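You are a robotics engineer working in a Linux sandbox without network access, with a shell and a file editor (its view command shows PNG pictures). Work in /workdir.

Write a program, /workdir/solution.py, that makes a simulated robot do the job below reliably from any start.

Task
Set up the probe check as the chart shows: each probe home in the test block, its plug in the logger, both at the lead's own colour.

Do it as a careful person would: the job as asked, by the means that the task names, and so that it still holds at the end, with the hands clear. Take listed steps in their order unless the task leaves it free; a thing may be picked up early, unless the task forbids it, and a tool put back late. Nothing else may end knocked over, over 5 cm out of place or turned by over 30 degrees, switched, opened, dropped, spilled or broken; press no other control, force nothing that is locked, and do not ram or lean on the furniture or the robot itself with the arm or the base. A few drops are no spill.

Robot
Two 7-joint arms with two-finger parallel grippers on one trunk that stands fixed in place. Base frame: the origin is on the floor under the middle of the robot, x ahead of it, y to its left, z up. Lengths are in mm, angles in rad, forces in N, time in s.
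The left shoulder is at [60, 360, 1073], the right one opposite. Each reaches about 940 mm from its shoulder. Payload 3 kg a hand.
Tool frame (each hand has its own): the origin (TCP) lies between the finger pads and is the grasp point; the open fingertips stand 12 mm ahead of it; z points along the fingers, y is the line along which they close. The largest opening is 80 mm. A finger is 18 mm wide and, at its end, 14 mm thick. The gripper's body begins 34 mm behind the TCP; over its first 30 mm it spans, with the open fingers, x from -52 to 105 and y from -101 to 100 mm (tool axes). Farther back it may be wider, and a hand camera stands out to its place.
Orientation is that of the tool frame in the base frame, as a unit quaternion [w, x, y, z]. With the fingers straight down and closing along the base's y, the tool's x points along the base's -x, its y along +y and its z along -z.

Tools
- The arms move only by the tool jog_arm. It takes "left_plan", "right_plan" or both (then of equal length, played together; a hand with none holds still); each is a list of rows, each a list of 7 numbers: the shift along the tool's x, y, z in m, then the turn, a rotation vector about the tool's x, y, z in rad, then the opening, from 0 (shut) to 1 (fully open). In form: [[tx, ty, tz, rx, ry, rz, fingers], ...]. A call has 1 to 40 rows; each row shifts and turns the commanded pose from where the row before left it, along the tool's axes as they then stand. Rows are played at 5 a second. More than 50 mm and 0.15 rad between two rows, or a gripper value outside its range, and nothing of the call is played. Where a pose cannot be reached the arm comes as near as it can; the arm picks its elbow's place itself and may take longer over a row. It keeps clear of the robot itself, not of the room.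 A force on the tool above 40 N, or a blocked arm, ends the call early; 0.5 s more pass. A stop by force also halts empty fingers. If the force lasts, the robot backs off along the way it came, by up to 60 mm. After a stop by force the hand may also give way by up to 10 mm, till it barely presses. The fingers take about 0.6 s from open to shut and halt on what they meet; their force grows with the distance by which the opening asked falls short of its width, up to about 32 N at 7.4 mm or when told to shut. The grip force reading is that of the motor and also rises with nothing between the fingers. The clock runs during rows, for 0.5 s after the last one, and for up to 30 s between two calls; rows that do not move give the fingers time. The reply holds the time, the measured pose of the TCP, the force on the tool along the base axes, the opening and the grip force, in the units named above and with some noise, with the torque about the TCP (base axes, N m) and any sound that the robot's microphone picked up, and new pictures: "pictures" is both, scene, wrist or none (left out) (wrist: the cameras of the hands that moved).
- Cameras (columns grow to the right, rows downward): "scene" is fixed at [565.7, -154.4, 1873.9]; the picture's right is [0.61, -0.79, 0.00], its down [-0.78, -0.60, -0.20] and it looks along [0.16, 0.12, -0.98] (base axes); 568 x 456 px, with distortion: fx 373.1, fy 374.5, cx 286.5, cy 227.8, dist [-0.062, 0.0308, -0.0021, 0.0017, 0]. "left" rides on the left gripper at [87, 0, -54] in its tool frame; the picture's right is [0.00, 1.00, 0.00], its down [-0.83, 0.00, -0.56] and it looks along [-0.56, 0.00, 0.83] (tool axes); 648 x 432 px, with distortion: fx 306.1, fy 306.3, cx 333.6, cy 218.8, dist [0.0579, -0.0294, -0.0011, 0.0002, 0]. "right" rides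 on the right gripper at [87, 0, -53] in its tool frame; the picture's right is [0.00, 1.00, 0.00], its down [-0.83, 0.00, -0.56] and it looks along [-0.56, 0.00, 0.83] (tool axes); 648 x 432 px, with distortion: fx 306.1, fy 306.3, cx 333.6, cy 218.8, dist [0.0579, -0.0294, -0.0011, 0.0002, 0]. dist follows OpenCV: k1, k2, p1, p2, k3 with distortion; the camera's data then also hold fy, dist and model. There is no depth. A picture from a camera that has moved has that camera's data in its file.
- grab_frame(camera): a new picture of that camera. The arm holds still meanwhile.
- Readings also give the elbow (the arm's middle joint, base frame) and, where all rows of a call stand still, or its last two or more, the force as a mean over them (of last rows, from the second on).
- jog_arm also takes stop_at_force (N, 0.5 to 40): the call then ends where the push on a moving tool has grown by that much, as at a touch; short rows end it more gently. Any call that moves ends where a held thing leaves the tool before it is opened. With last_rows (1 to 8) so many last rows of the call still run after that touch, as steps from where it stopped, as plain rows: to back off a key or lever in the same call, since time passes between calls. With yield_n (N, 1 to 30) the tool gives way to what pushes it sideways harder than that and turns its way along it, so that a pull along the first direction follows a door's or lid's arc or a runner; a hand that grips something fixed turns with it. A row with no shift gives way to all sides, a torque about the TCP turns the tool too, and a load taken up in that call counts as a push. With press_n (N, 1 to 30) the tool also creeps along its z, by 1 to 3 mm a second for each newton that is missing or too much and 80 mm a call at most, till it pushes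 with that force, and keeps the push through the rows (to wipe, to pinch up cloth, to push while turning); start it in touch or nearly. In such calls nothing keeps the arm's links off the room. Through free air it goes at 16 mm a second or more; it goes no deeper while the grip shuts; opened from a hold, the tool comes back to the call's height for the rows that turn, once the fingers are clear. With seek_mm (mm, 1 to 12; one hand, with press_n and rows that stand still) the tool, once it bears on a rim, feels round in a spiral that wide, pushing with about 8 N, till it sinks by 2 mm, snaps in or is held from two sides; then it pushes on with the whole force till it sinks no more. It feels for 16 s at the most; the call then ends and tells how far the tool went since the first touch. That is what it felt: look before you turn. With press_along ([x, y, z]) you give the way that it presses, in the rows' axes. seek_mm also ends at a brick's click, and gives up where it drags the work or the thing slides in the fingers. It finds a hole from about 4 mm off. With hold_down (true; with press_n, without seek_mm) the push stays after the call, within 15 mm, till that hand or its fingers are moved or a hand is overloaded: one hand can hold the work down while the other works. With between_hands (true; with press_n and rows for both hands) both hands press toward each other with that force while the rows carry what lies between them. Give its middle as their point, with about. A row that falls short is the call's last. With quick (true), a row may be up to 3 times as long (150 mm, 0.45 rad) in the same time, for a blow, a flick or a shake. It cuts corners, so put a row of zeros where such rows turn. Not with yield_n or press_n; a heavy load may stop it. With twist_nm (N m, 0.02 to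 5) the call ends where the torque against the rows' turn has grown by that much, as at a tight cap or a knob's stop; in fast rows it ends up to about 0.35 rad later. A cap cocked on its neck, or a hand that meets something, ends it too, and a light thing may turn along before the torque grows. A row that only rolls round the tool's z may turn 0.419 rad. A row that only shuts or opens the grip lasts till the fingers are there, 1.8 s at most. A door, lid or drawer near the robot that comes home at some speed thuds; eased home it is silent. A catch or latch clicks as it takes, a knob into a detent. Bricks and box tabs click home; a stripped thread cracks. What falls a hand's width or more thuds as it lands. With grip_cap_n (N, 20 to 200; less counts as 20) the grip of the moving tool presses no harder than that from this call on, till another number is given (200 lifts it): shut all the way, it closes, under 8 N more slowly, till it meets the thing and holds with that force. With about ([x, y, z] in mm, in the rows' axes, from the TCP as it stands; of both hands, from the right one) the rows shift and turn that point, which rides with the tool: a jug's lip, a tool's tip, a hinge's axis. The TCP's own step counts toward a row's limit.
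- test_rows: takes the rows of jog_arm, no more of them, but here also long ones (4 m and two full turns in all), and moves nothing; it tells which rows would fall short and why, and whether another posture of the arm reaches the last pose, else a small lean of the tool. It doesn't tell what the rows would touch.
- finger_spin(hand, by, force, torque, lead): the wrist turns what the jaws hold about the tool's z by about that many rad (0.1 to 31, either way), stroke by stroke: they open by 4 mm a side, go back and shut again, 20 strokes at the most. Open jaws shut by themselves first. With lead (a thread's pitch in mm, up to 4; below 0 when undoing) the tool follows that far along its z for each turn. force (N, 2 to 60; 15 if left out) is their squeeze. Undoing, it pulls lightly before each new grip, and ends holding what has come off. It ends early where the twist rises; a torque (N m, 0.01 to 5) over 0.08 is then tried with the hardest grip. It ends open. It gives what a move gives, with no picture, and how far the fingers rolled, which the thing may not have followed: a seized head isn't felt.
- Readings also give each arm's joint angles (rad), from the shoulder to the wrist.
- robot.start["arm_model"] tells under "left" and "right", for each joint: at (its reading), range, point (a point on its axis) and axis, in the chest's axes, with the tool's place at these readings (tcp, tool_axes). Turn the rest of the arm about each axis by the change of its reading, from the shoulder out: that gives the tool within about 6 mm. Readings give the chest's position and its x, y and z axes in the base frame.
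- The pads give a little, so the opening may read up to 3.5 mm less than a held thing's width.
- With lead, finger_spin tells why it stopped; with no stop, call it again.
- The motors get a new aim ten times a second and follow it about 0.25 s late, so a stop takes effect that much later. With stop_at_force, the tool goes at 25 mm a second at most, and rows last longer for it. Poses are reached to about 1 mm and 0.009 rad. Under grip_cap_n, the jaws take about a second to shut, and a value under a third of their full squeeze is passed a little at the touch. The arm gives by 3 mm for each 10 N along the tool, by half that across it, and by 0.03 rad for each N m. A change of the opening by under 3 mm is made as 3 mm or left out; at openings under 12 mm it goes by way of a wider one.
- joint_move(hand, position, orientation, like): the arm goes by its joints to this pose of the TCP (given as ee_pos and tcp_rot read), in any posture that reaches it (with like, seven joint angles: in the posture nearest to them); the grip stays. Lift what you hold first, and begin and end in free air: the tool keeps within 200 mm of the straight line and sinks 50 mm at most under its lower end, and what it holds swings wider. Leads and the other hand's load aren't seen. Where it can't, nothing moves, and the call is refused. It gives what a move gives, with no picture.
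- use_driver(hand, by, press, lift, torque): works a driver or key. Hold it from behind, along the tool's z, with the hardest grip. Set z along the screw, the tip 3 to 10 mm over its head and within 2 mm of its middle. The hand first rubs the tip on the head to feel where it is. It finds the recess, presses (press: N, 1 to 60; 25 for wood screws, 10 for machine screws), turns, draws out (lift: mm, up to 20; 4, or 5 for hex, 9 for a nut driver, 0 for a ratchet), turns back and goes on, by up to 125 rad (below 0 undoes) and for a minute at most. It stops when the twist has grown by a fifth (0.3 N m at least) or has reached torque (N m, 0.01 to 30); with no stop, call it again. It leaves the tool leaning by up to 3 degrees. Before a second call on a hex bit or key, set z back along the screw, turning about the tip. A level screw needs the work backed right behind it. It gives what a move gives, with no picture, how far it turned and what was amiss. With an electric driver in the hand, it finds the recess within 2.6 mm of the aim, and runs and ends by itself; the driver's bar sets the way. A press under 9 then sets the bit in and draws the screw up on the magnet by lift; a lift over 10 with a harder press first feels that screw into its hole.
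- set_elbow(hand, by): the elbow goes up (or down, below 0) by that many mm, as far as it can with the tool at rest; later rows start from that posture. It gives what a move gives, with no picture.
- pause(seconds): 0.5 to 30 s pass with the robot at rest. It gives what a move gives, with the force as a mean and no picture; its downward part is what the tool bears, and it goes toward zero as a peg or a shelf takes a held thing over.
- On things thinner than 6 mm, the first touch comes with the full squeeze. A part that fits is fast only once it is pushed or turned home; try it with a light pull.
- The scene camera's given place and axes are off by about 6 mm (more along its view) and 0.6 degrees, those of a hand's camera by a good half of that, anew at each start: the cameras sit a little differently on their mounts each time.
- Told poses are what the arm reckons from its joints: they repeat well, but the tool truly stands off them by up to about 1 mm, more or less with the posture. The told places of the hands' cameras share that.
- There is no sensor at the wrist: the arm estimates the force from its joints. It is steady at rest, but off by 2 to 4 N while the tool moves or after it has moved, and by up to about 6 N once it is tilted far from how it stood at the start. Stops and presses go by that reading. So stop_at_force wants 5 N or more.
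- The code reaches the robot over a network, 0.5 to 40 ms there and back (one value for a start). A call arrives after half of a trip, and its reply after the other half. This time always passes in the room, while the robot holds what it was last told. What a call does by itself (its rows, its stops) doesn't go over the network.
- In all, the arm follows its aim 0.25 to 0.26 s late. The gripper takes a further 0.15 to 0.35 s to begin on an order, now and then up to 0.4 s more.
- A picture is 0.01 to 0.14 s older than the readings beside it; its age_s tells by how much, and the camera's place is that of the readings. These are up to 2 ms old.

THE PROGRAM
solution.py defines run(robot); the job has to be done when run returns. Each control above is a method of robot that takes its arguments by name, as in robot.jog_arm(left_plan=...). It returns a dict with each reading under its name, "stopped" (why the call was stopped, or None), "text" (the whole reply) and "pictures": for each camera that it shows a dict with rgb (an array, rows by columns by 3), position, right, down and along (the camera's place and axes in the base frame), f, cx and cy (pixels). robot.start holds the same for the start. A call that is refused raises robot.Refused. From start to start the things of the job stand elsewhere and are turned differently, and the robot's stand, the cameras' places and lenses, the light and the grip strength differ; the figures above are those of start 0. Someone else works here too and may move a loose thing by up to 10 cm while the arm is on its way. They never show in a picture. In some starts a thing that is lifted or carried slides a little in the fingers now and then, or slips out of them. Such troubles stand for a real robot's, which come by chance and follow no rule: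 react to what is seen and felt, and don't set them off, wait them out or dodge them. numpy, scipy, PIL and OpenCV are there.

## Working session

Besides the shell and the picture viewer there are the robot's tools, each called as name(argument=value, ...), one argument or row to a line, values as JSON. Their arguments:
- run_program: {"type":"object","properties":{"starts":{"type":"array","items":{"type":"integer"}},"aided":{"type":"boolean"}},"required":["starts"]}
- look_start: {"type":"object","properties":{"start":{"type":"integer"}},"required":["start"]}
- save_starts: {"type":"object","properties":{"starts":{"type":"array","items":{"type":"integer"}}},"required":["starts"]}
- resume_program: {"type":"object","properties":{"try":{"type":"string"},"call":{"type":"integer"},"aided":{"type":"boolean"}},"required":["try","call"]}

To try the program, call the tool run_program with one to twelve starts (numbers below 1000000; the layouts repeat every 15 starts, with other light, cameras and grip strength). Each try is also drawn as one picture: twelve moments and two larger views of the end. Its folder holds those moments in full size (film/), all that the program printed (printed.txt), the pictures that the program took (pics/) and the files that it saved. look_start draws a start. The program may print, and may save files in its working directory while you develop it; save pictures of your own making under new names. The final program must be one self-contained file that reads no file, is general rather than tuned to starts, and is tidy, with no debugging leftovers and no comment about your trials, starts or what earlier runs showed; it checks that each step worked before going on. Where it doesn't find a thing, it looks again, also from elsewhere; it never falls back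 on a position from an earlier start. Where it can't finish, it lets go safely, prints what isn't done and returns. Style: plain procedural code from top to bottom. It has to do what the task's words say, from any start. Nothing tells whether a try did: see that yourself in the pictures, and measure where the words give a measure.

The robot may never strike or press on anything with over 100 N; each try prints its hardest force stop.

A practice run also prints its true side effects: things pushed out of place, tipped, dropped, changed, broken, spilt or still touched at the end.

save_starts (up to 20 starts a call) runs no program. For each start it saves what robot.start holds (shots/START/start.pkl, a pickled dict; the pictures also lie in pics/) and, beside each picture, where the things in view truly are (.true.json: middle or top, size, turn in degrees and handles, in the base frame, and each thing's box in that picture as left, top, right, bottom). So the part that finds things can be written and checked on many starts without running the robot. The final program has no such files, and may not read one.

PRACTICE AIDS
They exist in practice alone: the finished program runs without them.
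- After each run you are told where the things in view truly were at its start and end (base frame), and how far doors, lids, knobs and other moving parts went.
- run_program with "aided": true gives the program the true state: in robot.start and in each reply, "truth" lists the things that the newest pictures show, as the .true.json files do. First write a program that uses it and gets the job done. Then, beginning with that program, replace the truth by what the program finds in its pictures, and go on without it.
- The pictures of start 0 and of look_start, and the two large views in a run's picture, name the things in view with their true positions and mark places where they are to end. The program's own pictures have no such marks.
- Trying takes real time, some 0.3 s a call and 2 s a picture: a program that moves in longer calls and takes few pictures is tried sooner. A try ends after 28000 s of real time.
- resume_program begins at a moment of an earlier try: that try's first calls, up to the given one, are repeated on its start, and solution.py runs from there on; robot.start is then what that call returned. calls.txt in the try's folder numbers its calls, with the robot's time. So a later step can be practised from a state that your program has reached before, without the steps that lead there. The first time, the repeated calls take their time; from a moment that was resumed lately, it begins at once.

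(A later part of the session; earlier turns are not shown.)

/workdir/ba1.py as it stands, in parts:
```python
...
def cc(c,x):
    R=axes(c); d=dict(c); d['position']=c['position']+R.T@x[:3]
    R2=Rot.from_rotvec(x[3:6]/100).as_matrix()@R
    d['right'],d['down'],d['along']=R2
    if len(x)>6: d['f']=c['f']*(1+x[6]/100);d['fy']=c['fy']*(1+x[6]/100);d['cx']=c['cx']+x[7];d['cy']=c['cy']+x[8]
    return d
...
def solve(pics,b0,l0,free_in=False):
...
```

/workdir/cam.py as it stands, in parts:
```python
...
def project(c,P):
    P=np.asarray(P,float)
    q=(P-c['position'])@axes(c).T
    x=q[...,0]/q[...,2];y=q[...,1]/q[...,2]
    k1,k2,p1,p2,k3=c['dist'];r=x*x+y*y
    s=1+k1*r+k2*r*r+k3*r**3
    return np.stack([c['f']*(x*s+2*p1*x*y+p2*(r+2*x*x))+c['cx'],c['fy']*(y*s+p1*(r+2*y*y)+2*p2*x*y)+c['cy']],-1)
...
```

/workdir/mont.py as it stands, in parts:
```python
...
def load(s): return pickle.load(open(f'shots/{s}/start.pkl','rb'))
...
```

View /workdir/pics/a.png

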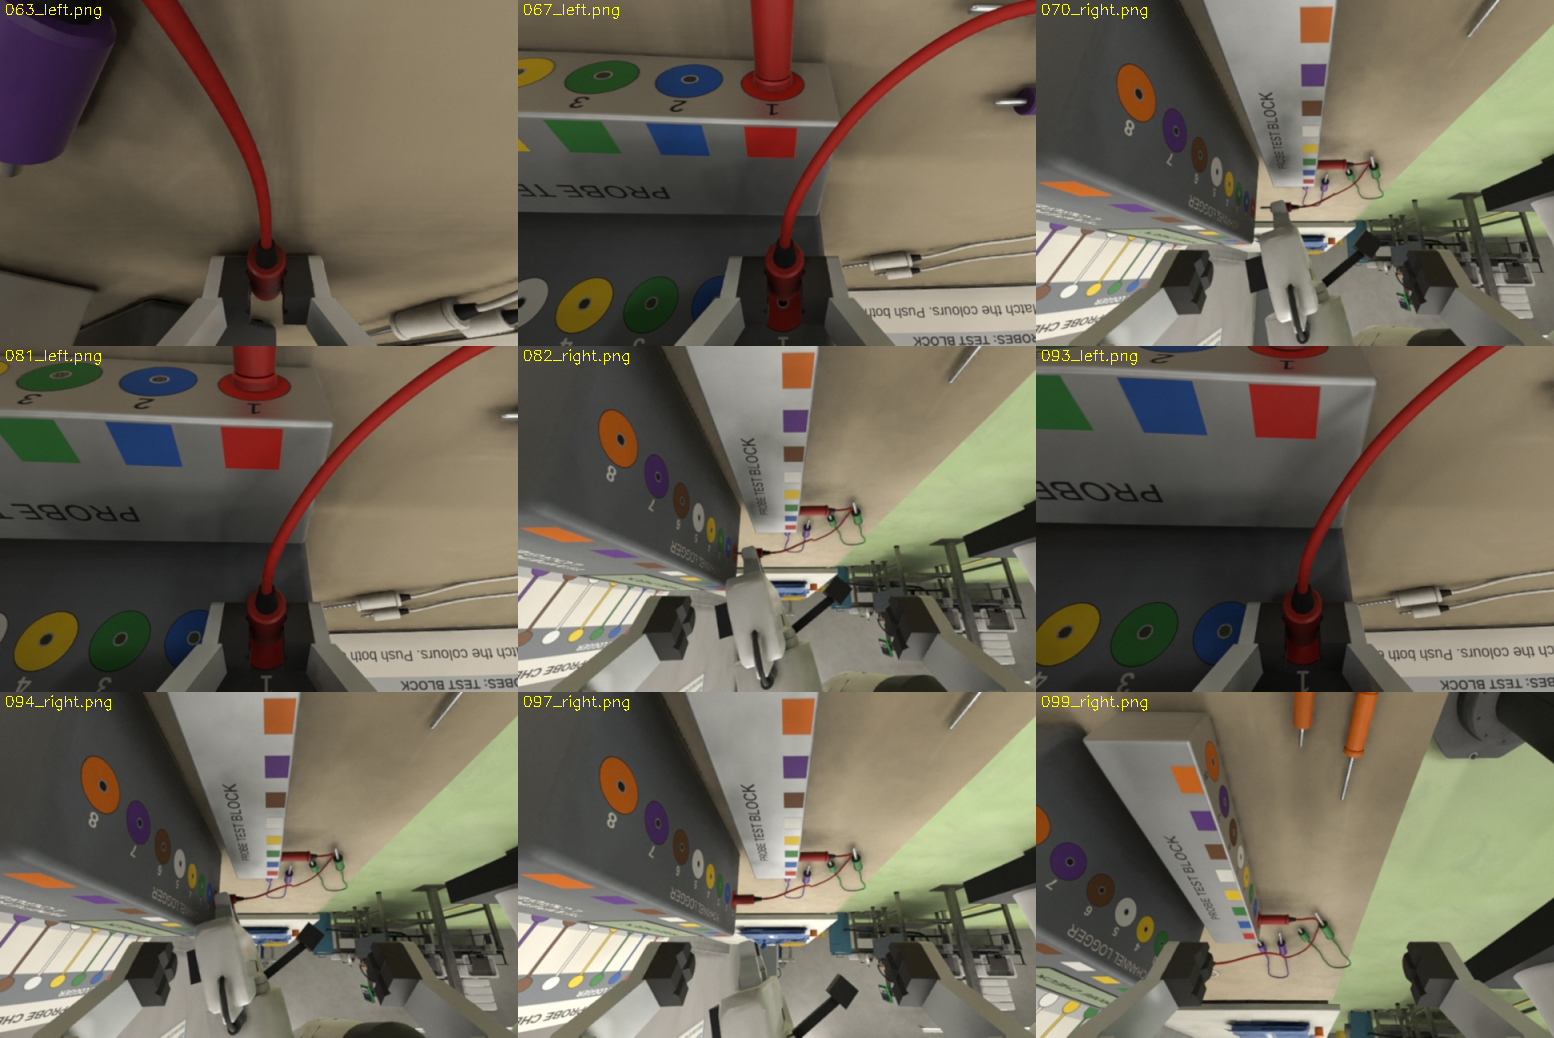

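```bash
cd /workdir && cat > geo1.py <<'E'
from ba1 import *
log=pickle.load(open('runs/003_start0/log.pkl','rb'))
pics=[r['pictures']['left'] for r in log if 'left' in r.get('pictures',{})]
x=solve(pics,[657,-13,768,2.8],[749,-6,825,3],False)
out=[]
def rect(c,b,ztop,mode):
    t=np.array([-np.sin(b[3]/100),np.cos(b[3]/100),0]);n=np.array([t[1],-t[0],0])
    s=np.arange(-140,140,0.2);
    if mode=='top':
        d=np.arange(-5,35,0.2);P=b[:3]*[1,1,0]+[0,0,ztop]+s[None,:,None]*t+d[:,None,None]*n
    else:
        d=np.arange(-25,30,0.2);P=b[:3]+s[None,:,None]*t+d[:,None,None]*np.array([0,0,1])
    uv=project(c,P).astype(np.float32);return cv2.remap(c['rgb'],uv[...,0],uv[...,1],cv2.INTER_CUBIC)
for i in [0,1,8,9]:
    out.append(rect(cc(pics[i],x[:9]),x[9:13],786,'top'))
for i in [0,9]:
    out.append(rect(cc(pics[i],x[:9]),x[13:17],862,'top'))
out.append(rect(cc(pics[2],x[:9]),x[9:13],786,'face'))
out.append(rect(cc(pics[8],x[:9]),x[13:17],786,'face'))
cv2.imwrite('pics/a.png',np.vstack(out)[:,:,::-1])
print([p['position'] for p in pics])
E
python geo1.py
```

```text
128 cam [-0.26 -0.67  5.35 -0.13 -0.54  0.08  0.   -0.   -0.  ] block [662.73 -13.14 762.6    3.  ] logger [753.19  -5.24 820.61   3.56  32.03] rms 0.18519446864374448 R [np.float64(12.39423907310413), np.float64(12.437647671581534)]
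   16[-0.09 -0.03] 15[-0.02  0.23] 13[-0.09 -0.09] 8[ 0.03 -0.  ] 7[-0.01 -0.17] 7[ 0.07 -0.24] 11[-0.01  0.08] 11[-0.09  0.24] 16[-0.07  0.01] 8[ 0.03 -0.25] 16[0.41 0.  ]
[array([ 513.6,    0.9, 1054. ]), array([503.7,  -0.4, 929.4]), array([522.7,  -0.5, 869.3]), array([502.6,   0.7, 840.3]), array([543.8, 114.3, 877.5]), array([ 542.6, -114. ,  878. ]), array([554. , -18.6, 919.8]), array([553.2,  19.2, 920.4]), array([593.4,  -0.7, 900. ]), array([603.4,   0.6, 953.4]), array([459.2,   0.2, 855.1])]
```

View /workdir/pics/a.png

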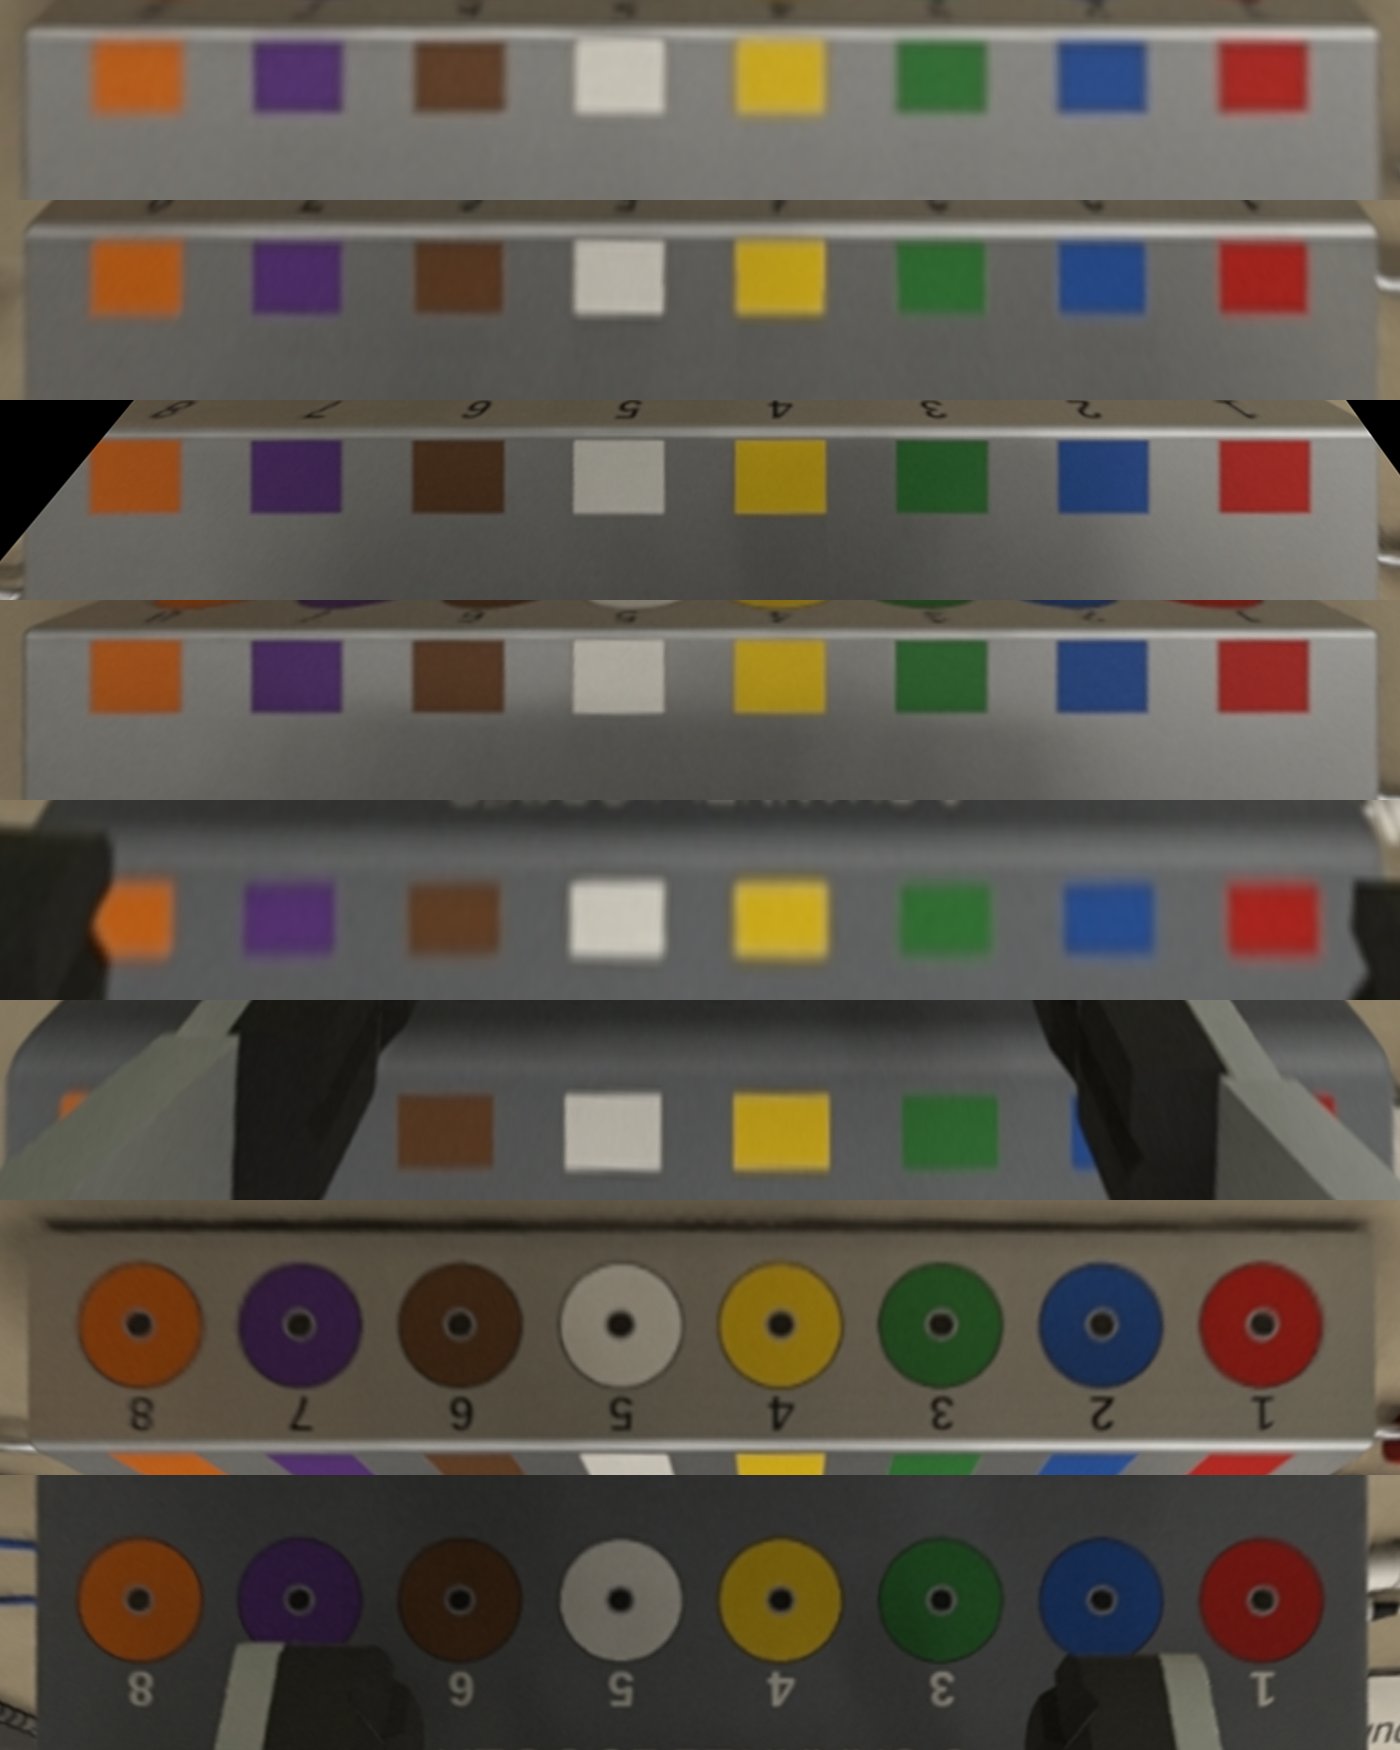

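```bash
cd /workdir && mkdir -p dev && cat > dev/v1.py <<'E'
import cv2
import numpy as np
from scipy import ndimage
from scipy.optimize import least_squares, linear_sum_assignment
from scipy.spatial.transform import Rotation

UP = np.array([0.0, 0.0, 1.0])
TABLE = 740.0
SPACING = 32.0
DISC = 12.4
UNITS = {
    "probe": dict(height=22.0, top=24.0, label=10.0, depth=60.0),
    "plug": dict(height=80.0, top=45.6, label=13.0, depth=95.0),
}
def unit(v):
    return v / np.linalg.norm(v, axis=-1, keepdims=True)

def level(heading):
    return np.array([np.cos(heading), np.sin(heading), 0.0])

def make_view(picture, fix):
    u, _, v = np.linalg.svd(np.array([picture[k] for k in ("right", "down", "along")], float))
    view = dict(picture, told=np.array(picture["position"], float), told_axes=u @ v)
    view["rgb"] = np.asarray(picture["rgb"], np.float32)
    return with_fix(view, fix)

def with_fix(view, fix):
    return dict(view, position=view["told"] + fix[:3] @ view["told_axes"],
                axes=Rotation.from_rotvec(fix[3:6] / 100).as_matrix() @ view["told_axes"])

def project(view, points):
    q = (points - view["position"]) @ view["axes"].T
    depth = np.maximum(q[..., 2], 1e-3)
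    x, y = np.clip(q[..., 0] / depth, -1.5, 1.5), np.clip(q[..., 1] / depth, -1.5, 1.5)
    k1, k2, p1, p2, k3 = view["dist"]
    r = x * x + y * y
    s = 1 + r * (k1 + r * (k2 + r * k3))
    u = x * s + 2 * p1 * x * y + p2 * (r + 2 * x * x)
    v = y * s + p1 * (r + 2 * y * y) + 2 * p2 * x * y
    return np.stack([view["f"] * u + view["cx"], view["fy"] * v + view["cy"]], -1)

def sample(image, pixels, outside=0.0):
    flat = pixels.reshape(-1, 2).astype(np.float32)
    count = len(flat)
    flat = np.pad(flat, ((0, -count % 512), (0, 0))).reshape(-1, 512, 2)
    values = cv2.remap(image, flat, None, cv2.INTER_LINEAR, borderValue=(outside,) * 4)
    return values.reshape((-1,) + image.shape[2:])[:count].reshape(pixels.shape[:-1] + image.shape[2:])

def grid(x0, x1, y0, y1, z, step):
    x, y = np.meshgrid(np.arange(x0, x1, step), np.arange(y0, y1, step), indexing="ij")
    return np.stack([x, y, np.full_like(x, z, float)], -1).astype(float)

def chroma(rgb):
    logs = np.log(rgb + 4.0)
    return np.stack([logs[..., 0] - logs[..., 1], logs[..., 1] - logs[..., 2]], -1)

def table_colour(view):
    colours = sample(view["rgb"], project(view, grid(520, 900, -450, 450, TABLE, 5)), -1e3).reshape(-1, 3)
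    colours = colours[colours.min(1) > 50]
    tints = chroma(colours)
    centre = np.median(tints, 0)
    for width in (0.2, 0.1, 0.06, 0.06):
        near = np.linalg.norm(tints - centre, axis=1) < width
        centre = tints[near].mean(0)
    return np.median(colours[near], 0)

def search_row(views, kind):
    shape, step = UNITS[kind], 2.0
    layers = []
    for height in (shape["height"], shape["height"] + shape["top"]):
        points = grid(450, 1050, -450, 450, TABLE + height, step)
        total, seen = 0.0, 1e-3
        for view in views:
            tint = chroma(view["rgb"]) - chroma(table_colour(view)) + [0.05, 0.12]
            vivid = np.clip(np.linalg.norm(tint, axis=2) - 0.15, 0, 0.3).astype(np.float32) / 0.3
            pixels = project(view, points)
            total = total + sample(vivid, pixels)
            seen = seen + sample(np.ones_like(vivid), pixels)
        layers.append(cv2.GaussianBlur((total / seen).astype(np.float32), (0, 0), 0.8))
    best = (-np.inf,)
    for yaw in np.radians(np.arange(-30, 30.1, 1.5)):
        score = 0.0
        for layer, back, spread in zip(layers, (0.0, shape["label"]), (7.0, 5.0)):
            kernel = np.zeros((101, 161), np.float32)
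            marks = [(SPACING * (k - 3.5) + side, 1 / 16) for k in range(8) for side in (-spread, spread)]
            gaps = [(SPACING * (k - 3), -1 / 7) for k in range(7)]
            for along, weight in marks + gaps:
                spot = (along * level(yaw + np.pi / 2) + back * level(yaw)) / step
                kernel[50 + round(spot[0]), 80 + round(spot[1])] += weight
            score = score + cv2.filter2D(layer, -1, kernel, borderType=cv2.BORDER_CONSTANT) / 2
        at = np.unravel_index(score.argmax(), score.shape)
        if score[at] > best[0]:
            best = (score[at], np.array([*points[at][:2], TABLE + shape["height"], yaw]))
    return best
E
cat > dev/t1.py <<'E'
import sys,pickle,time;sys.path.insert(0,'dev')
from v1 import *
np.set_printoptions(precision=2,suppress=True,linewidth=200)
for s in range(15):
    st=pickle.load(open(f'shots/{s}/start.pkl','rb'))
    V=[make_view(st['pictures'][h],np.zeros(6)) for h in ('left','right')]
    t=time.time()
    print(s,st['left_ee_pos'],st['right_ee_pos'],[table_colour(v) for v in V])
    for k in UNITS:
        print('   ',k,*[(round(float(a),2),b) for a,b in [search_row([v],k) for v in V]+[search_row(V,k)]])
print(time.time()-t)
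E
python dev/t1.py
```

```text
0 [604.4, 174.9, 1103.7] [473.3, -220.7, 1103.3] [array([141.47, 128.25, 102.91], dtype=float32), array([156.93, 142.53, 113.37], dtype=float32)]
    probe (0.73, array([662.  , -18.  , 762.  ,   0.03])) (0.81, array([660.  , -10.  , 762.  ,   0.03])) (0.48, array([658.  , -12.  , 762.  ,   0.03]))
    plug (0.77, array([756., -10., 820.,   0.])) (0.69, array([750.  ,  -2.  , 820.  ,   0.03])) (0.45, array([748.  ,  -4.  , 820.  ,   0.03]))
1 [561.0, 190.1, 1112.1] [469.0, -282.9, 1073.5] [array([173.72, 158.46, 129.76], dtype=float32), array([150.65, 134.26, 106.  ], dtype=float32)]
    probe (0.78, array([668.,   4., 762.,   0.])) (0.78, array([670.,   0., 762.,   0.])) (0.74, array([670.,   2., 762.,   0.]))
    plug (0.81, array([748.,  -6., 820.,   0.])) (0.66, array([752.  , -10.  , 820.  ,  -0.03])) (0.65, array([752.  ,  -8.  , 820.  ,  -0.03]))
2 [502.4, 228.9, 1047.1] [595.5, -214.8, 1055.0] [array([175.97, 161.59, 133.19], dtype=float32), array([172.81, 156.99, 128.79], dtype=float32)]
    probe (0.77, array([672.  ,  -4.  , 762.  ,   0.03])) (0.77, array([666., -10., 762.,   0.])) (0.57, array([670.,  -6., 762.,   0.]))
    plug (0.63, array([764.  ,  10.  , 820.  ,   0.03])) (0.79, array([754.  ,   4.  , 820.  ,   0.03])) (0.55, array([762.  ,  10.  , 820.  ,   0.05]))
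3 [470.8, 224.0, 1120.4] [586.4, -154.1, 1111.0] [array([179.84, 157.03, 120.97], dtype=float32), array([163.31, 148.98, 115.97], dtype=float32)]
    probe (0.81, array([668.  ,  88.  , 762.  ,  -0.03])) (0.74, array([670.  ,  88.  , 762.  ,  -0.03])) (0.78, array([668.  ,  88.  , 762.  ,  -0.03]))
    plug (0.71, array([766.  , 106.  , 820.  ,  -0.05])) (0.76, array([768.  , 106.  , 820.  ,  -0.03])) (0.72, array([768.  , 106.  , 820.  ,  -0.05]))
4 [547.9, 165.1, 1066.9] [566.1, -245.6, 1089.4] [array([183.95, 156.72, 118.28], dtype=float32), array([194.92, 164.66, 122.54], dtype=float32)]
    probe (0.77, array([666.  , -20.  , 762.  ,   0.05])) (0.74, array([662.  , -22.  , 762.  ,   0.05])) (0.67, array([664.  , -20.  , 762.  ,   0.05]))
    plug (0.81, array([760.  ,   8.  , 820.  ,   0.05])) (0.76, array([750.  ,   8.  , 820.  ,   0.05])) (0.71, array([754.  ,  10.  , 820.  ,   0.05]))
5 [492.3, 216.8, 1049.4] [539.5, -242.0, 1049.3] [array([184.81, 167.41, 134.75], dtype=float32), array([182.21, 170.52, 142.61], dtype=float32)]
    probe (0.77, array([670.  ,  -4.  , 762.  ,   0.03])) (0.79, array([666., -10., 762.,   0.])) (0.61, array([670.  ,  -6.  , 762.  ,   0.03]))
    plug (0.69, array([760.  ,  12.  , 820.  ,  -0.05])) (0.65, array([754.  ,   4.  , 820.  ,  -0.08])) (0.51, array([762.  ,  10.  , 820.  ,  -0.08]))
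6 [639.8, 217.0, 1122.4] [465.1, -307.4, 1092.2] [array([143.94, 120.81,  92.42], dtype=float32), array([130.16, 113.93,  89.6 ], dtype=float32)]
    probe (0.72, array([688., -60., 762.,   0.])) (0.79, array([682., -64., 762.,   0.])) (0.66, array([686., -60., 762.,   0.]))
    plug (0.75, array([766.  , -46.  , 820.  ,   0.03])) (0.64, array([762., -52., 820.,   0.])) (0.6, array([768.  , -48.  , 820.  ,   0.03]))
7 [504.4, 301.2, 1134.3] [510.8, -136.1, 1134.4] [array([157.  , 144.53, 123.  ], dtype=float32), array([138.75, 124.68, 105.72], dtype=float32)]
    probe (0.78, array([674.  ,  92.  , 762.  ,   0.03])) (0.74, array([666.,  78., 762.,   0.])) (0.38, array([676.  ,  90.  , 762.  ,   0.03]))
    plug (0.8, array([768.  , 106.  , 820.  ,   0.08])) (0.72, array([756.  ,  90.  , 820.  ,   0.03])) (0.41, array([768.  , 106.  , 820.  ,   0.08]))
8 [533.3, 236.1, 1084.6] [464.7, -258.0, 1133.2] [array([139.51, 127.41, 100.62], dtype=float32), array([134.19, 121.97,  94.62], dtype=float32)]
    probe (0.78, array([686., -22., 762.,   0.])) (0.8, array([680.  , -16.  , 762.  ,   0.03])) (0.63, array([680.  , -18.  , 762.  ,   0.03]))
    plug (0.8, array([774.,   8., 820.,   0.])) (0.68, array([768.  ,  16.  , 820.  ,   0.03])) (0.57, array([766.,  14., 820.,   0.]))
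9 [558.5, 248.9, 1100.7] [494.0, -185.6, 1131.8] [array([159.  , 135.61, 104.  ], dtype=float32), array([165.28, 142.  , 108.72], dtype=float32)]
    probe (0.77, array([656.  ,  14.  , 762.  ,  -0.03])) (0.81, array([648.  ,  18.  , 762.  ,  -0.03])) (0.55, array([652.  ,  18.  , 762.  ,  -0.03]))
    plug (0.8, array([758.  ,  10.  , 820.  ,  -0.03])) (0.8, array([748.  ,  12.  , 820.  ,  -0.03])) (0.65, array([754.  ,  14.  , 820.  ,  -0.03]))
10 [550.4, 137.9, 1055.0] [555.4, -344.4, 1107.5] [array([156.82, 141.78, 111.59], dtype=float32), array([157.02, 136.89, 103.4 ], dtype=float32)]
    probe (0.81, array([668., -54., 762.,   0.])) (0.75, array([664., -56., 762.,   0.])) (0.73, array([666., -54., 762.,   0.]))
    plug (0.75, array([750.  , -50.  , 820.  ,  -0.03])) (0.74, array([746.  , -52.  , 820.  ,  -0.05])) (0.7, array([750.  , -50.  , 820.  ,  -0.05]))
11 [667.7, 195.4, 1064.2] [603.5, -271.7, 1034.2] [array([159.82, 140.69, 104.56], dtype=float32), array([150.21, 133.75, 100.  ], dtype=float32)]
    probe (0.69, array([668., -10., 762.,   0.])) (0.58, array([670.,  -6., 762.,   0.])) (0.67, array([668., -10., 762.,   0.]))
    plug (0.79, array([762.  ,   0.  , 820.  ,   0.03])) (0.57, array([762.,   4., 820.,   0.])) (0.77, array([760.  ,   2.  , 820.  ,   0.03]))
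12 [591.8, 108.6, 1088.2] [597.8, -302.1, 1078.7] [array([172.02, 157.49, 125.59], dtype=float32), array([179.37, 160.31, 123.75], dtype=float32)]
    probe (0.79, array([676., -48., 762.,   0.])) (0.71, array([668.  , -52.  , 762.  ,  -0.03])) (0.53, array([672.  , -48.  , 762.  ,  -0.03]))
    plug (0.82, array([770., -52., 820.,   0.])) (0.75, array([762., -56., 820.,   0.])) (0.58, array([766., -52., 820.,   0.]))
13 [596.0, 160.6, 1053.6] [564.1, -405.6, 1051.4] [array([147.97, 140.91, 120.  ], dtype=float32), array([135.14, 120.87,  98.8 ], dtype=float32)]
    probe (0.67, array([ 656.  , -112.  ,  762.  ,   -0.05])) (0.54, array([ 650.  , -140.  ,  762.  ,   -0.05])) (0.62, array([ 652.  , -110.  ,  762.  ,   -0.05]))
    plug (0.71, array([ 762.  , -112.  ,  820.  ,   -0.05])) (0.49, array([ 752.  , -142.  ,  820.  ,   -0.05])) (0.62, array([ 756.  , -108.  ,  820.  ,   -0.05]))
14 [570.8, 204.4, 1035.1] [461.8, -246.7, 1047.3] [array([183.96, 165.12, 131.15], dtype=float32), array([168.4 , 148.94, 118.59], dtype=float32)]
    probe (0.78, array([682.,  46., 762.,   0.])) (0.79, array([680.,  46., 762.,   0.])) (0.76, array([682.,  46., 762.,   0.]))
    plug (0.72, array([762.  ,  58.  , 820.  ,   0.03])) (0.46, array([768.,  62., 820.,   0.])) (0.56, array([764.,  58., 820.,   0.]))
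12.255187749862671
```

```bash
cd /workdir && python - <<'E'
import pickle,numpy as np
st=pickle.load(open('shots/0/start.pkl','rb'))
print(st.keys())
for h in ['left','right']:
    m=st['arm_model'][h]
    for k,v in m.items():
        if isinstance(v,list) and isinstance(v[0],dict):
            for j in v: print(h,j)
        else: print(h,k,v)
for s in range(15):
    st=pickle.load(open(f'shots/{s}/start.pkl','rb'))
    print(s,st['chest position'] if 'chest position' in st else [k for k in st if 'chest' in k],st.get('left_joint angles'),st.get('right_joint angles'))
E
grep -rh "out of reach\|fall short\|short" runs/*/printed.txt | cut -c1-600 | head
```

```text
dict_keys(['stopped', 'text', 't', 'left_ee_pos', 'left_tcp_rot', 'left_wrist_force', 'left_ft_torque', 'left_opening', 'left_grip_force', 'left_joint angles', 'left_elbow', 'right_ee_pos', 'right_tcp_rot', 'right_wrist_force', 'right_ft_torque', 'right_opening', 'right_grip_force', 'right_joint angles', 'right_elbow', 'chest position', 'chest axes', 'pictures', 'arm_model'])
left at [0.22305, 0.05969, 0.10699, 1.90956, -0.00663, 1.17286, 0.33249]
left range [[-2.86234, 2.86234], [-1.72788, 1.72788], [-2.86234, 2.86234], [0.10472, 3.03687], [-2.86234, 2.86234], [-0.57596, 3.12414], [-3.64774, 2.07694]]
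left point [[60.0, 360.0, 0.0], [60.0, 360.0, 0.0], [78.4, 355.8, 315.4], [156.3, 329.1, 310.6], [521.3, 203.7, 237.7], [521.3, 203.7, 237.7], [604.4, 175.0, 130.7]]
left axis [[0.0, 0.0, -1.0], [0.2212, 0.9752, 0.0], [-0.0581, 0.0132, -0.9982], [0.3239, 0.9461, -0.0064], [-0.8713, 0.3009, 0.3877], [0.3263, 0.9453, -0.0002], [0.0001, 0.0001, 1.0]]
left slides [False, False, False, False, False, False, False]
left tcp [604.4, 175.0, 30.7]
left tool_axes [[-1.0, -0.0001, 0.0001], [-0.0001, 1.0, -0.0001], [-0.0001, -0.0001, -1.0]]
right at [0.17872, -0.3653, 0.13369, 2.36876, 0.05236, 1.13673, 0.28222]
right range [[-2.86234, 2.86234], [-1.72788, 1.72788], [-2.86234, 2.86234], [0.10472, 3.03687], [-2.86234, 2.86234], [-0.57596, 3.12414], [-3.64774, 2.07694]]
right point [[60.0, -360.0, 0.0], [60.0, -360.0, 0.0], [-51.1, -380.1, 295.1], [22.1, -355.7, 324.4], [388.8, -245.1, 237.2], [388.8, -245.1, 237.2], [473.2, -220.7, 130.1]]
right axis [[0.0, 0.0, 1.0], [-0.1778, 0.9841, 0.0], [-0.3516, -0.0635, 0.934], [-0.2987, 0.9532, -0.0476], [0.8711, 0.252, -0.4215], [-0.2779, 0.9606, -0.0001], [-0.001, -0.0004, -1.0]]
right slides [False, False, False, False, False, False, False]
right tcp [473.1, -220.7, 30.1]
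right tool_axes [[-1.0, 0.0006, 0.001], [0.0006, 1.0, -0.0004], [-0.001, -0.0004, -1.0]]
0 [-0.0, -0.2, 1073.1] [0.223, 0.059, 0.106, 1.909, -0.007, 1.173, 0.332] [0.178, -0.365, 0.134, 2.368, 0.052, 1.136, 0.283]
1 [-0.1, 0.0, 1072.8] [0.241, -0.084, 0.084, 2.059, 0.007, 1.166, 0.321] [0.098, -0.401, 0.084, 2.482, 0.037, 1.061, 0.157]
2 [-0.1, 0.2, 1073.2] [0.143, -0.232, 0.14, 2.391, 0.038, 0.981, 0.258] [0.185, 0.038, 0.082, 2.065, -0.003, 1.04, 0.269]
3 [0.1, -0.0, 1073.2] [0.154, -0.387, 0.148, 2.344, 0.059, 1.183, 0.269] [0.302, 0.026, 0.072, 1.932, -0.003, 1.183, 0.375]
4 [-0.0, -0.0, 1072.9] [0.271, -0.061, 0.108, 2.152, 0.007, 1.049, 0.372] [0.124, -0.098, 0.096, 2.136, 0.01, 1.105, 0.215]
5 [0.1, 0.1, 1073.0] [0.204, -0.251, 0.11, 2.405, 0.033, 0.988, 0.293] [0.145, -0.136, 0.094, 2.285, 0.016, 0.993, 0.23]
6 [0.1, -0.1, 1072.9] [0.133, 0.119, 0.115, 1.785, -0.014, 1.237, 0.251] [0.038, -0.442, 0.084, 2.466, 0.04, 1.117, 0.098]
7 [0.0, 0.1, 1073.1] [0.047, -0.346, 0.075, 2.272, 0.028, 1.211, 0.106] [0.363, -0.173, 0.093, 2.101, 0.017, 1.213, 0.45]
8 [-0.1, 0.1, 1073.0] [0.145, -0.185, 0.106, 2.243, 0.023, 1.084, 0.239] [0.106, -0.445, 0.122, 2.361, 0.056, 1.22, 0.195]
9 [-0.1, -0.2, 1073.0] [0.106, -0.133, 0.108, 2.145, 0.016, 1.129, 0.206] [0.192, -0.284, 0.173, 2.217, 0.052, 1.206, 0.34]
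10 [-0.0, 0.1, 1072.8] [0.34, -0.01, 0.084, 2.126, 0.002, 1.026, 0.424] [0.056, -0.182, -0.023, 2.18, -0.005, 1.143, 0.033]
11 [0.1, 0.0, 1073.1] [0.175, 0.253, 0.098, 1.754, -0.024, 1.136, 0.279] [0.098, 0.047, 0.065, 2.11, -0.003, 0.984, 0.164]
12 [-0.1, 0.0, 1072.9] [0.358, 0.108, 0.087, 1.887, -0.01, 1.145, 0.449] [0.084, -0.024, 0.024, 2.079, 0.0, 1.087, 0.106]
13 [-0.0, 0.1, 1073.0] [0.26, 0.087, 0.098, 2.005, -0.01, 1.049, 0.361] [-0.112, -0.101, 0.021, 2.241, 0.002, 1.002, -0.091]
14 [0.0, -0.1, 1073.1] [0.215, -0.002, 0.082, 2.169, 0.0, 0.976, 0.295] [0.148, -0.368, 0.122, 2.522, 0.052, 0.988, 0.234]
7 left t=19.6 p=[631.4, 98.2, 965.8] q=[-0.001, 0.922, -0.387, 0.0] F=[0.4, 0.2, -0.6] T=[-0.12, 0.02, 0.1] o=36.1 gf=0.1 stop=None | left hand out of reach, approached as far as the arm can: row 7 (row 7: joint 7 at its end (1 is at the shoulder); short by 8.0 mm and 0.105 rad)
8 left t=21.1 p=[631.4, 98.2, 965.8] q=[-0.001, 0.922, -0.387, 0.0] F=[0.4, 0.1, -0.6] T=[-0.13, 0.02, 0.1] o=36.1 gf=0.1 stop=None | left hand out of reach, approached as far as the arm can: row 1 (row 1: joint 7 at its end (1 is at the shoulder); short by 13.0 mm and 0.122 rad)
9 left t=21.9 p=[631.4, 98.2, 965.8] q=[-0.001, 0.922, -0.387, 0.0] F=[0.4, 0.2, -0.6] T=[-0.12, 0.02, 0.1] o=36.1 gf=0.2 stop=None | left hand out of reach, approached as far as the arm can: row 1 (row 1: joint 7 at its end (1 is at the shoulder); short by 10.0 mm and 0.087 rad)
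11 left t=24.2 p=[631.2, 99.1, 965.0] q=[0.0, 0.922, -0.387, 0.001] F=[0.5, -0.1, -0.5] T=[-0.05, 0.11, 0.05] o=0.0 gf=24.5 stop=None | left hand out of reach, approached as far as the arm can: row 1 (row 1: joint 2, 7 at its end (1 is at the shoulder); short by 11.0 mm and 0.122 rad)
12 left t=25.0 p=[630.4, 100.3, 964.7] q=[0.0, 0.924, -0.383, 0.001] F=[-0.2, -0.2, -1.2] T=[-0.06, -0.03, 0.06] o=0.0 gf=24.7 stop=None | left hand out of reach, approached as far as the arm can: row 1 (row 1: joint 7 at its end (1 is at the shoulder); short by 7.0 mm and 0.122 rad)
```

```bash
cd /workdir && cat > dev/v2.py <<'E'
from v1 import *

def row_axes(row):
    return np.array([level(row[3]), level(row[3] + np.pi / 2), UP])

def socket_place(row, k):
    return row[:3] + SPACING * (3.5 - k) * row_axes(row)[1]

def row_outline(kind):
    shape, points, normals = UNITS[kind], [], []
    for k in range(8):
        middle = np.array([0.0, SPACING * (3.5 - k), 0.0])
        for angle in np.arange(32) * np.pi / 16:
            normals.append([0.0, np.cos(angle), np.sin(angle)])
            points.append(middle + DISC * np.array(normals[-1]))
        for along in (-0.6, -0.2, 0.2, 0.6):
            for a, b in ((1, along), (-1, along), (along, 1), (along, -1)):
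                normals.append([int(a), int(b), 0.0])
                points.append(middle + [shape["label"] + 7.1 * a, 9.1 * b, shape["top"]])
    return np.array(points), np.array(normals), np.repeat(np.arange(8), 48)

def trace_edges(view, kind, row, reach):
    """Where the outlines of the discs and labels show in the picture, near their expected places."""
    local, normals, sockets = row_outline(kind)
    points, normals = row[:3] + local @ row_axes(row), normals @ row_axes(row)
    tangents = np.cross(normals, np.where(local[:, 2:] > DISC + 1, UP, row_axes(row)[0]))
    pixels = project(view, points)
    across = unit(project(view, points + 0.5 * tangents) - pixels)[:, ::-1] * [1, -1]
    scale = np.sum((project(view, points + normals) - pixels) * across, 1)
    across, scale = across * np.sign(scale)[:, None], np.abs(scale)
    span = np.maximum(reach * scale, 2.0)
    steps = span[:, None] * np.linspace(-1, 1, 41)
    lines = pixels[:, None] + steps[..., None] * across[:, None]
    image = view["soft"]
    slope = np.linalg.norm(sample(image, lines + 0.5 * across[:, None], np.nan)
                           - sample(image, lines - 0.5 * across[:, None], np.nan), axis=2)
    usable = np.isfinite(slope).all(1) & (scale > 0.3)
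    slope = np.nan_to_num(slope) + 1e-6
    peak = steps[np.arange(len(steps)), slope.argmax(1)]
    weights = slope ** 3 * (np.abs(steps - peak[:, None]) < np.maximum(1.5, 0.6 * scale)[:, None])
    found = pixels + ((weights * steps).sum(1) / weights.sum(1))[:, None] * across
    usable &= (slope.max(1) > 0.25) & (np.abs(peak) < 0.95 * span)
    if "shades" in view:
        gap = np.maximum(2.0, 1.5 * scale)[:, None] * across
        inner, outer = (np.array([sample(view["shades"][k], (found + side * gap)[sockets == k]) for k in range(8)]).ravel() for side in (-1, 1))
        usable &= inner - outer > 0.3
    return local[usable], found[usable], across[usable]

def misfit(view, row, edges):
    local, found, across = edges
    return np.sum((project(view, row[:3] + local @ row_axes(row)) - found) * across, 1)
E
cat > dev/t2.py <<'E'
import sys,pickle,time;sys.path.insert(0,'dev')
from v2 import *
np.set_printoptions(precision=2,suppress=True,linewidth=200)
def prep(p):
    v=make_view(p,np.zeros(6)); v['soft']=cv2.GaussianBlur(np.sqrt(v['rgb']),(0,0),0.6); return v
for run in ['003_start0','003_start3']:
  log=pickle.load(open(f'runs/{run}/log.pkl','rb'))
  for h in ['left','right']:
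    V=[prep(r['pictures'][h]) for r in log if h in r.get('pictures',{})]
    rows={k:search_row(V[:1],k)[1] for k in UNITS}
    x=np.r_[np.zeros(6),rows['probe'],rows['plug']]
    t=time.time()
    for n,reach in [(1,4),(1,3),(2,4),(3,4),(5,4),(11,4),(11,2),(11,1)]:
        E=[[trace_edges(with_fix(v,x[:6]),k,x[6+4*i:10+4*i],reach) for i,k in enumerate(UNITS)] for v in V[:n]]
        def res(x):
            return np.concatenate([misfit(with_fix(v,x[:6]),x[6+4*i:10+4*i],e[i]) for v,e in zip(V,E) for i in range(2)]+[x[:6]/[3,3,4,1,1,1],(x[[8,12]]-[762,820])/1.0])
        r=least_squares(res,x,loss='cauchy',f_scale=reach/4,x_scale='jac');x=r.x
        print(run,h,n,reach,x,len(r.fun),np.median(abs(r.fun)).round(2),(abs(r.fun)>1).mean().round(2))
    print(time.time()-t)
    for i in range(2):
        L=np.concatenate([e[i][0] for e in E]);F=np.concatenate([misfit(with_fix(v,x[:6]),x[6+4*i:10+4*i],e[i]) for v,e in zip(V,E)])
        top=L[:,2]>14; yy=(L[:,1]+16)%32; yy=(L[:,1]%32)-16
        lab=list(UNITS.values())[i]['label']
        print('  disc',np.median(F[~top]).round(2),'front',np.median(F[top&(L[:,0]<lab-7)]).round(2),'back',np.median(F[top&(L[:,0]>lab+7)]).round(2),'sides',np.median(F[top&(abs(yy)>9)]).round(2))
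E
python dev/t2.py
```

```text
003_start0 left 1 4 [ -0.    -0.5    1.44  -1.93  -0.58  -0.32 655.87 -12.57 762.66   0.02 747.21  -5.04 819.57   0.03] 670 0.26 0.07
003_start0 left 1 3 [ -0.    -0.62   2.97  -1.46  -0.37  -0.22 657.68 -13.34 762.45   0.03 748.68  -5.62 819.76   0.03] 771 0.24 0.03
003_start0 left 2 4 [  0.03   2.4    3.56  -0.99  -0.45   0.02 661.77 -13.1  764.65   0.03 752.8   -5.18 821.85   0.03] 1493 0.23 0.04
003_start0 left 3 4 [-108.8     1.6     3.98   -0.58   -0.52    0.03  662.52 -121.74  764.29    0.03  753.18 -113.8   821.95    0.03] 2083 0.26 0.06
003_start0 left 5 4 [-109.35    0.78    4.13   -0.53   -0.55    0.09  662.02 -122.25  763.94    0.03  752.85 -114.24  821.33    0.04] 2512 0.3 0.11
003_start0 left 11 4 [-108.84    0.91    5.31   -0.03   -0.61    0.1   664.08 -121.66  763.75    0.03  754.35 -113.64  821.82    0.04] 5037 0.41 0.19
003_start0 left 11 2 [-106.73    1.      5.53   -0.03   -0.6     0.06  664.24 -119.58  763.66    0.03  754.52 -111.59  821.77    0.04] 4831 0.37 0.13
003_start0 left 11 1 [-105.61    0.94    5.72   -0.06   -0.59    0.06  664.23 -118.48  763.47    0.03  754.52 -110.52  821.57    0.04] 4735 0.34 0.1
3.0062432289123535
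  disc 0.16 front -0.27 back 0.1 sides 0.34
  disc 0.09 front -0.02 back 0.29 sides 0.19
003_start0 right 1 4 [  0.     0.78  -2.99  -1.24   0.13   0.09 656.73 -10.71 762.24   0.03 747.74  -2.49 819.55   0.04] 761 0.24 0.04
003_start0 right 1 3 [  0.     0.61  -3.3   -1.3    0.13   0.09 656.4  -10.72 762.21   0.03 747.27  -2.51 819.61   0.04] 761 0.24 0.03
003_start0 right 2 4 [ -0.17   2.15  -2.79  -0.83   0.4   -0.11 659.12 -11.64 763.68   0.03 750.18  -3.72 820.86   0.03] 1481 0.23 0.04
003_start0 right 3 4 [-24.54  -0.03  -0.08   0.05   0.59  -0.24 661.23 -36.52 761.69   0.03 751.58 -28.78 819.75   0.03] 2075 0.26 0.06
003_start0 right 5 4 [-25.3   -0.32  -0.06   0.07   0.66  -0.47 661.02 -37.27 761.59   0.02 751.44 -29.91 819.55   0.03] 2630 0.32 0.12
003_start0 right 11 4 [-27.66  -0.32   0.12  -0.08   0.2    0.06 661.04 -38.72 761.27   0.03 751.5  -30.6  819.01   0.04] 5485 0.38 0.2
003_start0 right 11 2 [-27.29  -0.49   0.05  -0.09   0.19   0.08 660.85 -38.36 761.15   0.03 751.31 -30.18 818.9    0.04] 5138 0.33 0.11
003_start0 right 11 1 [-27.24  -0.62  -0.    -0.09   0.15   0.11 660.74 -38.29 761.07   0.03 751.2  -30.02 818.85   0.04] 5034 0.32 0.07
2.207700729370117
  disc 0.16 front -0.18 back 0.04 sides 0.33
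  disc 0.11 front -0.03 back 0.39 sides 0.14
003_start3 left 1 4 [ -0.     0.44  -1.24  -1.02  -0.2   -0.13 661.48  90.31 762.23  -0.02 759.   107.67 819.66  -0.04] 727 0.26 0.05
003_start3 left 1 3 [ -0.     0.47  -1.45  -1.19  -0.21  -0.14 660.8   90.37 762.24  -0.02 758.27 107.64 819.61  -0.04] 738 0.26 0.04
003_start3 left 2 4 [ -0.14   4.91  -0.35  -1.16   0.42  -0.91 665.93  88.41 764.04  -0.03 763.9  104.88 820.91  -0.05] 1402 0.28 0.07
003_start3 left 3 4 [ -1.29   2.73   4.15   0.11   0.1   -0.87 669.82  88.08 761.78  -0.03 766.91 104.7  819.71  -0.05] 1932 0.31 0.08
003_start3 left 5 4 [  0.43   2.48   3.95   0.05   0.17  -0.99 669.39  89.62 761.79  -0.03 766.58 106.08 819.6   -0.05] 2652 0.32 0.09
003_start3 left 11 4 [ -0.47   2.78   3.59  -0.01  -0.2   -0.56 668.87  89.57 762.09  -0.03 765.97 106.6  819.91  -0.05] 5697 0.32 0.09
003_start3 left 11 2 [ -0.45   2.77   3.6   -0.01  -0.21  -0.57 668.86  89.58 762.09  -0.03 765.95 106.61 819.89  -0.05] 5645 0.3 0.06
003_start3 left 11 1 [ -0.47   2.74   3.59  -0.01  -0.22  -0.57 668.83  89.58 762.09  -0.03 765.95 106.62 819.87  -0.05] 5644 0.29 0.04
1.8070645332336426
  disc 0.2 front -0.45 back 0.08 sides 0.37
  disc 0.14 front -0.08 back 0.3 sides 0.14
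003_start3 right 1 4 [  0.    -0.45   1.26  -1.19  -0.32  -0.2  664.25  87.78 762.55  -0.03 762.09 104.58 819.62  -0.04] 698 0.27 0.05
003_start3 right 1 3 [  0.    -0.54   1.84  -1.16  -0.54  -0.27 664.4   88.46 762.48  -0.03 762.07 105.15 819.73  -0.05] 740 0.24 0.04
003_start3 right 2 4 [ -0.05   0.79   1.38  -0.89  -0.71  -0.18 665.71  88.85 764.43  -0.03 763.53 105.86 821.39  -0.05] 1461 0.24 0.06
003_start3 right 3 4 [  1.28  -0.84   3.54  -0.25  -0.85  -0.15 667.21  90.52 762.96  -0.03 764.48 107.6  820.55  -0.05] 1937 0.27 0.06
003_start3 right 5 4 [ -0.2   -0.08   4.55  -0.12  -0.93  -0.14 668.49  89.23 763.2   -0.03 765.51 106.24 820.96  -0.05] 2631 0.29 0.08
003_start3 right 11 4 [  0.37  -0.74   5.     0.02  -0.83  -0.12 668.77  89.59 762.47  -0.03 765.82 106.63 820.33  -0.05] 5637 0.31 0.08
003_start3 right 11 2 [  0.39  -0.78   5.02   0.02  -0.83  -0.14 668.76  89.58 762.45  -0.03 765.83 106.62 820.29  -0.05] 5606 0.3 0.05
003_start3 right 11 1 [  0.4   -0.86   5.04   0.03  -0.83  -0.15 668.76  89.6  762.39  -0.03 765.8  106.62 820.28  -0.05] 5582 0.3 0.04
1.7566730976104736
  disc 0.19 front -0.4 back 0.05 sides 0.37
  disc 0.14 front -0.02 back 0.31 sides 0.13/workdir/dev/v1.py:16: RuntimeWarning: invalid value encountered in divide
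  return v / np.linalg.norm(v, axis=-1, keepdims=True)
```

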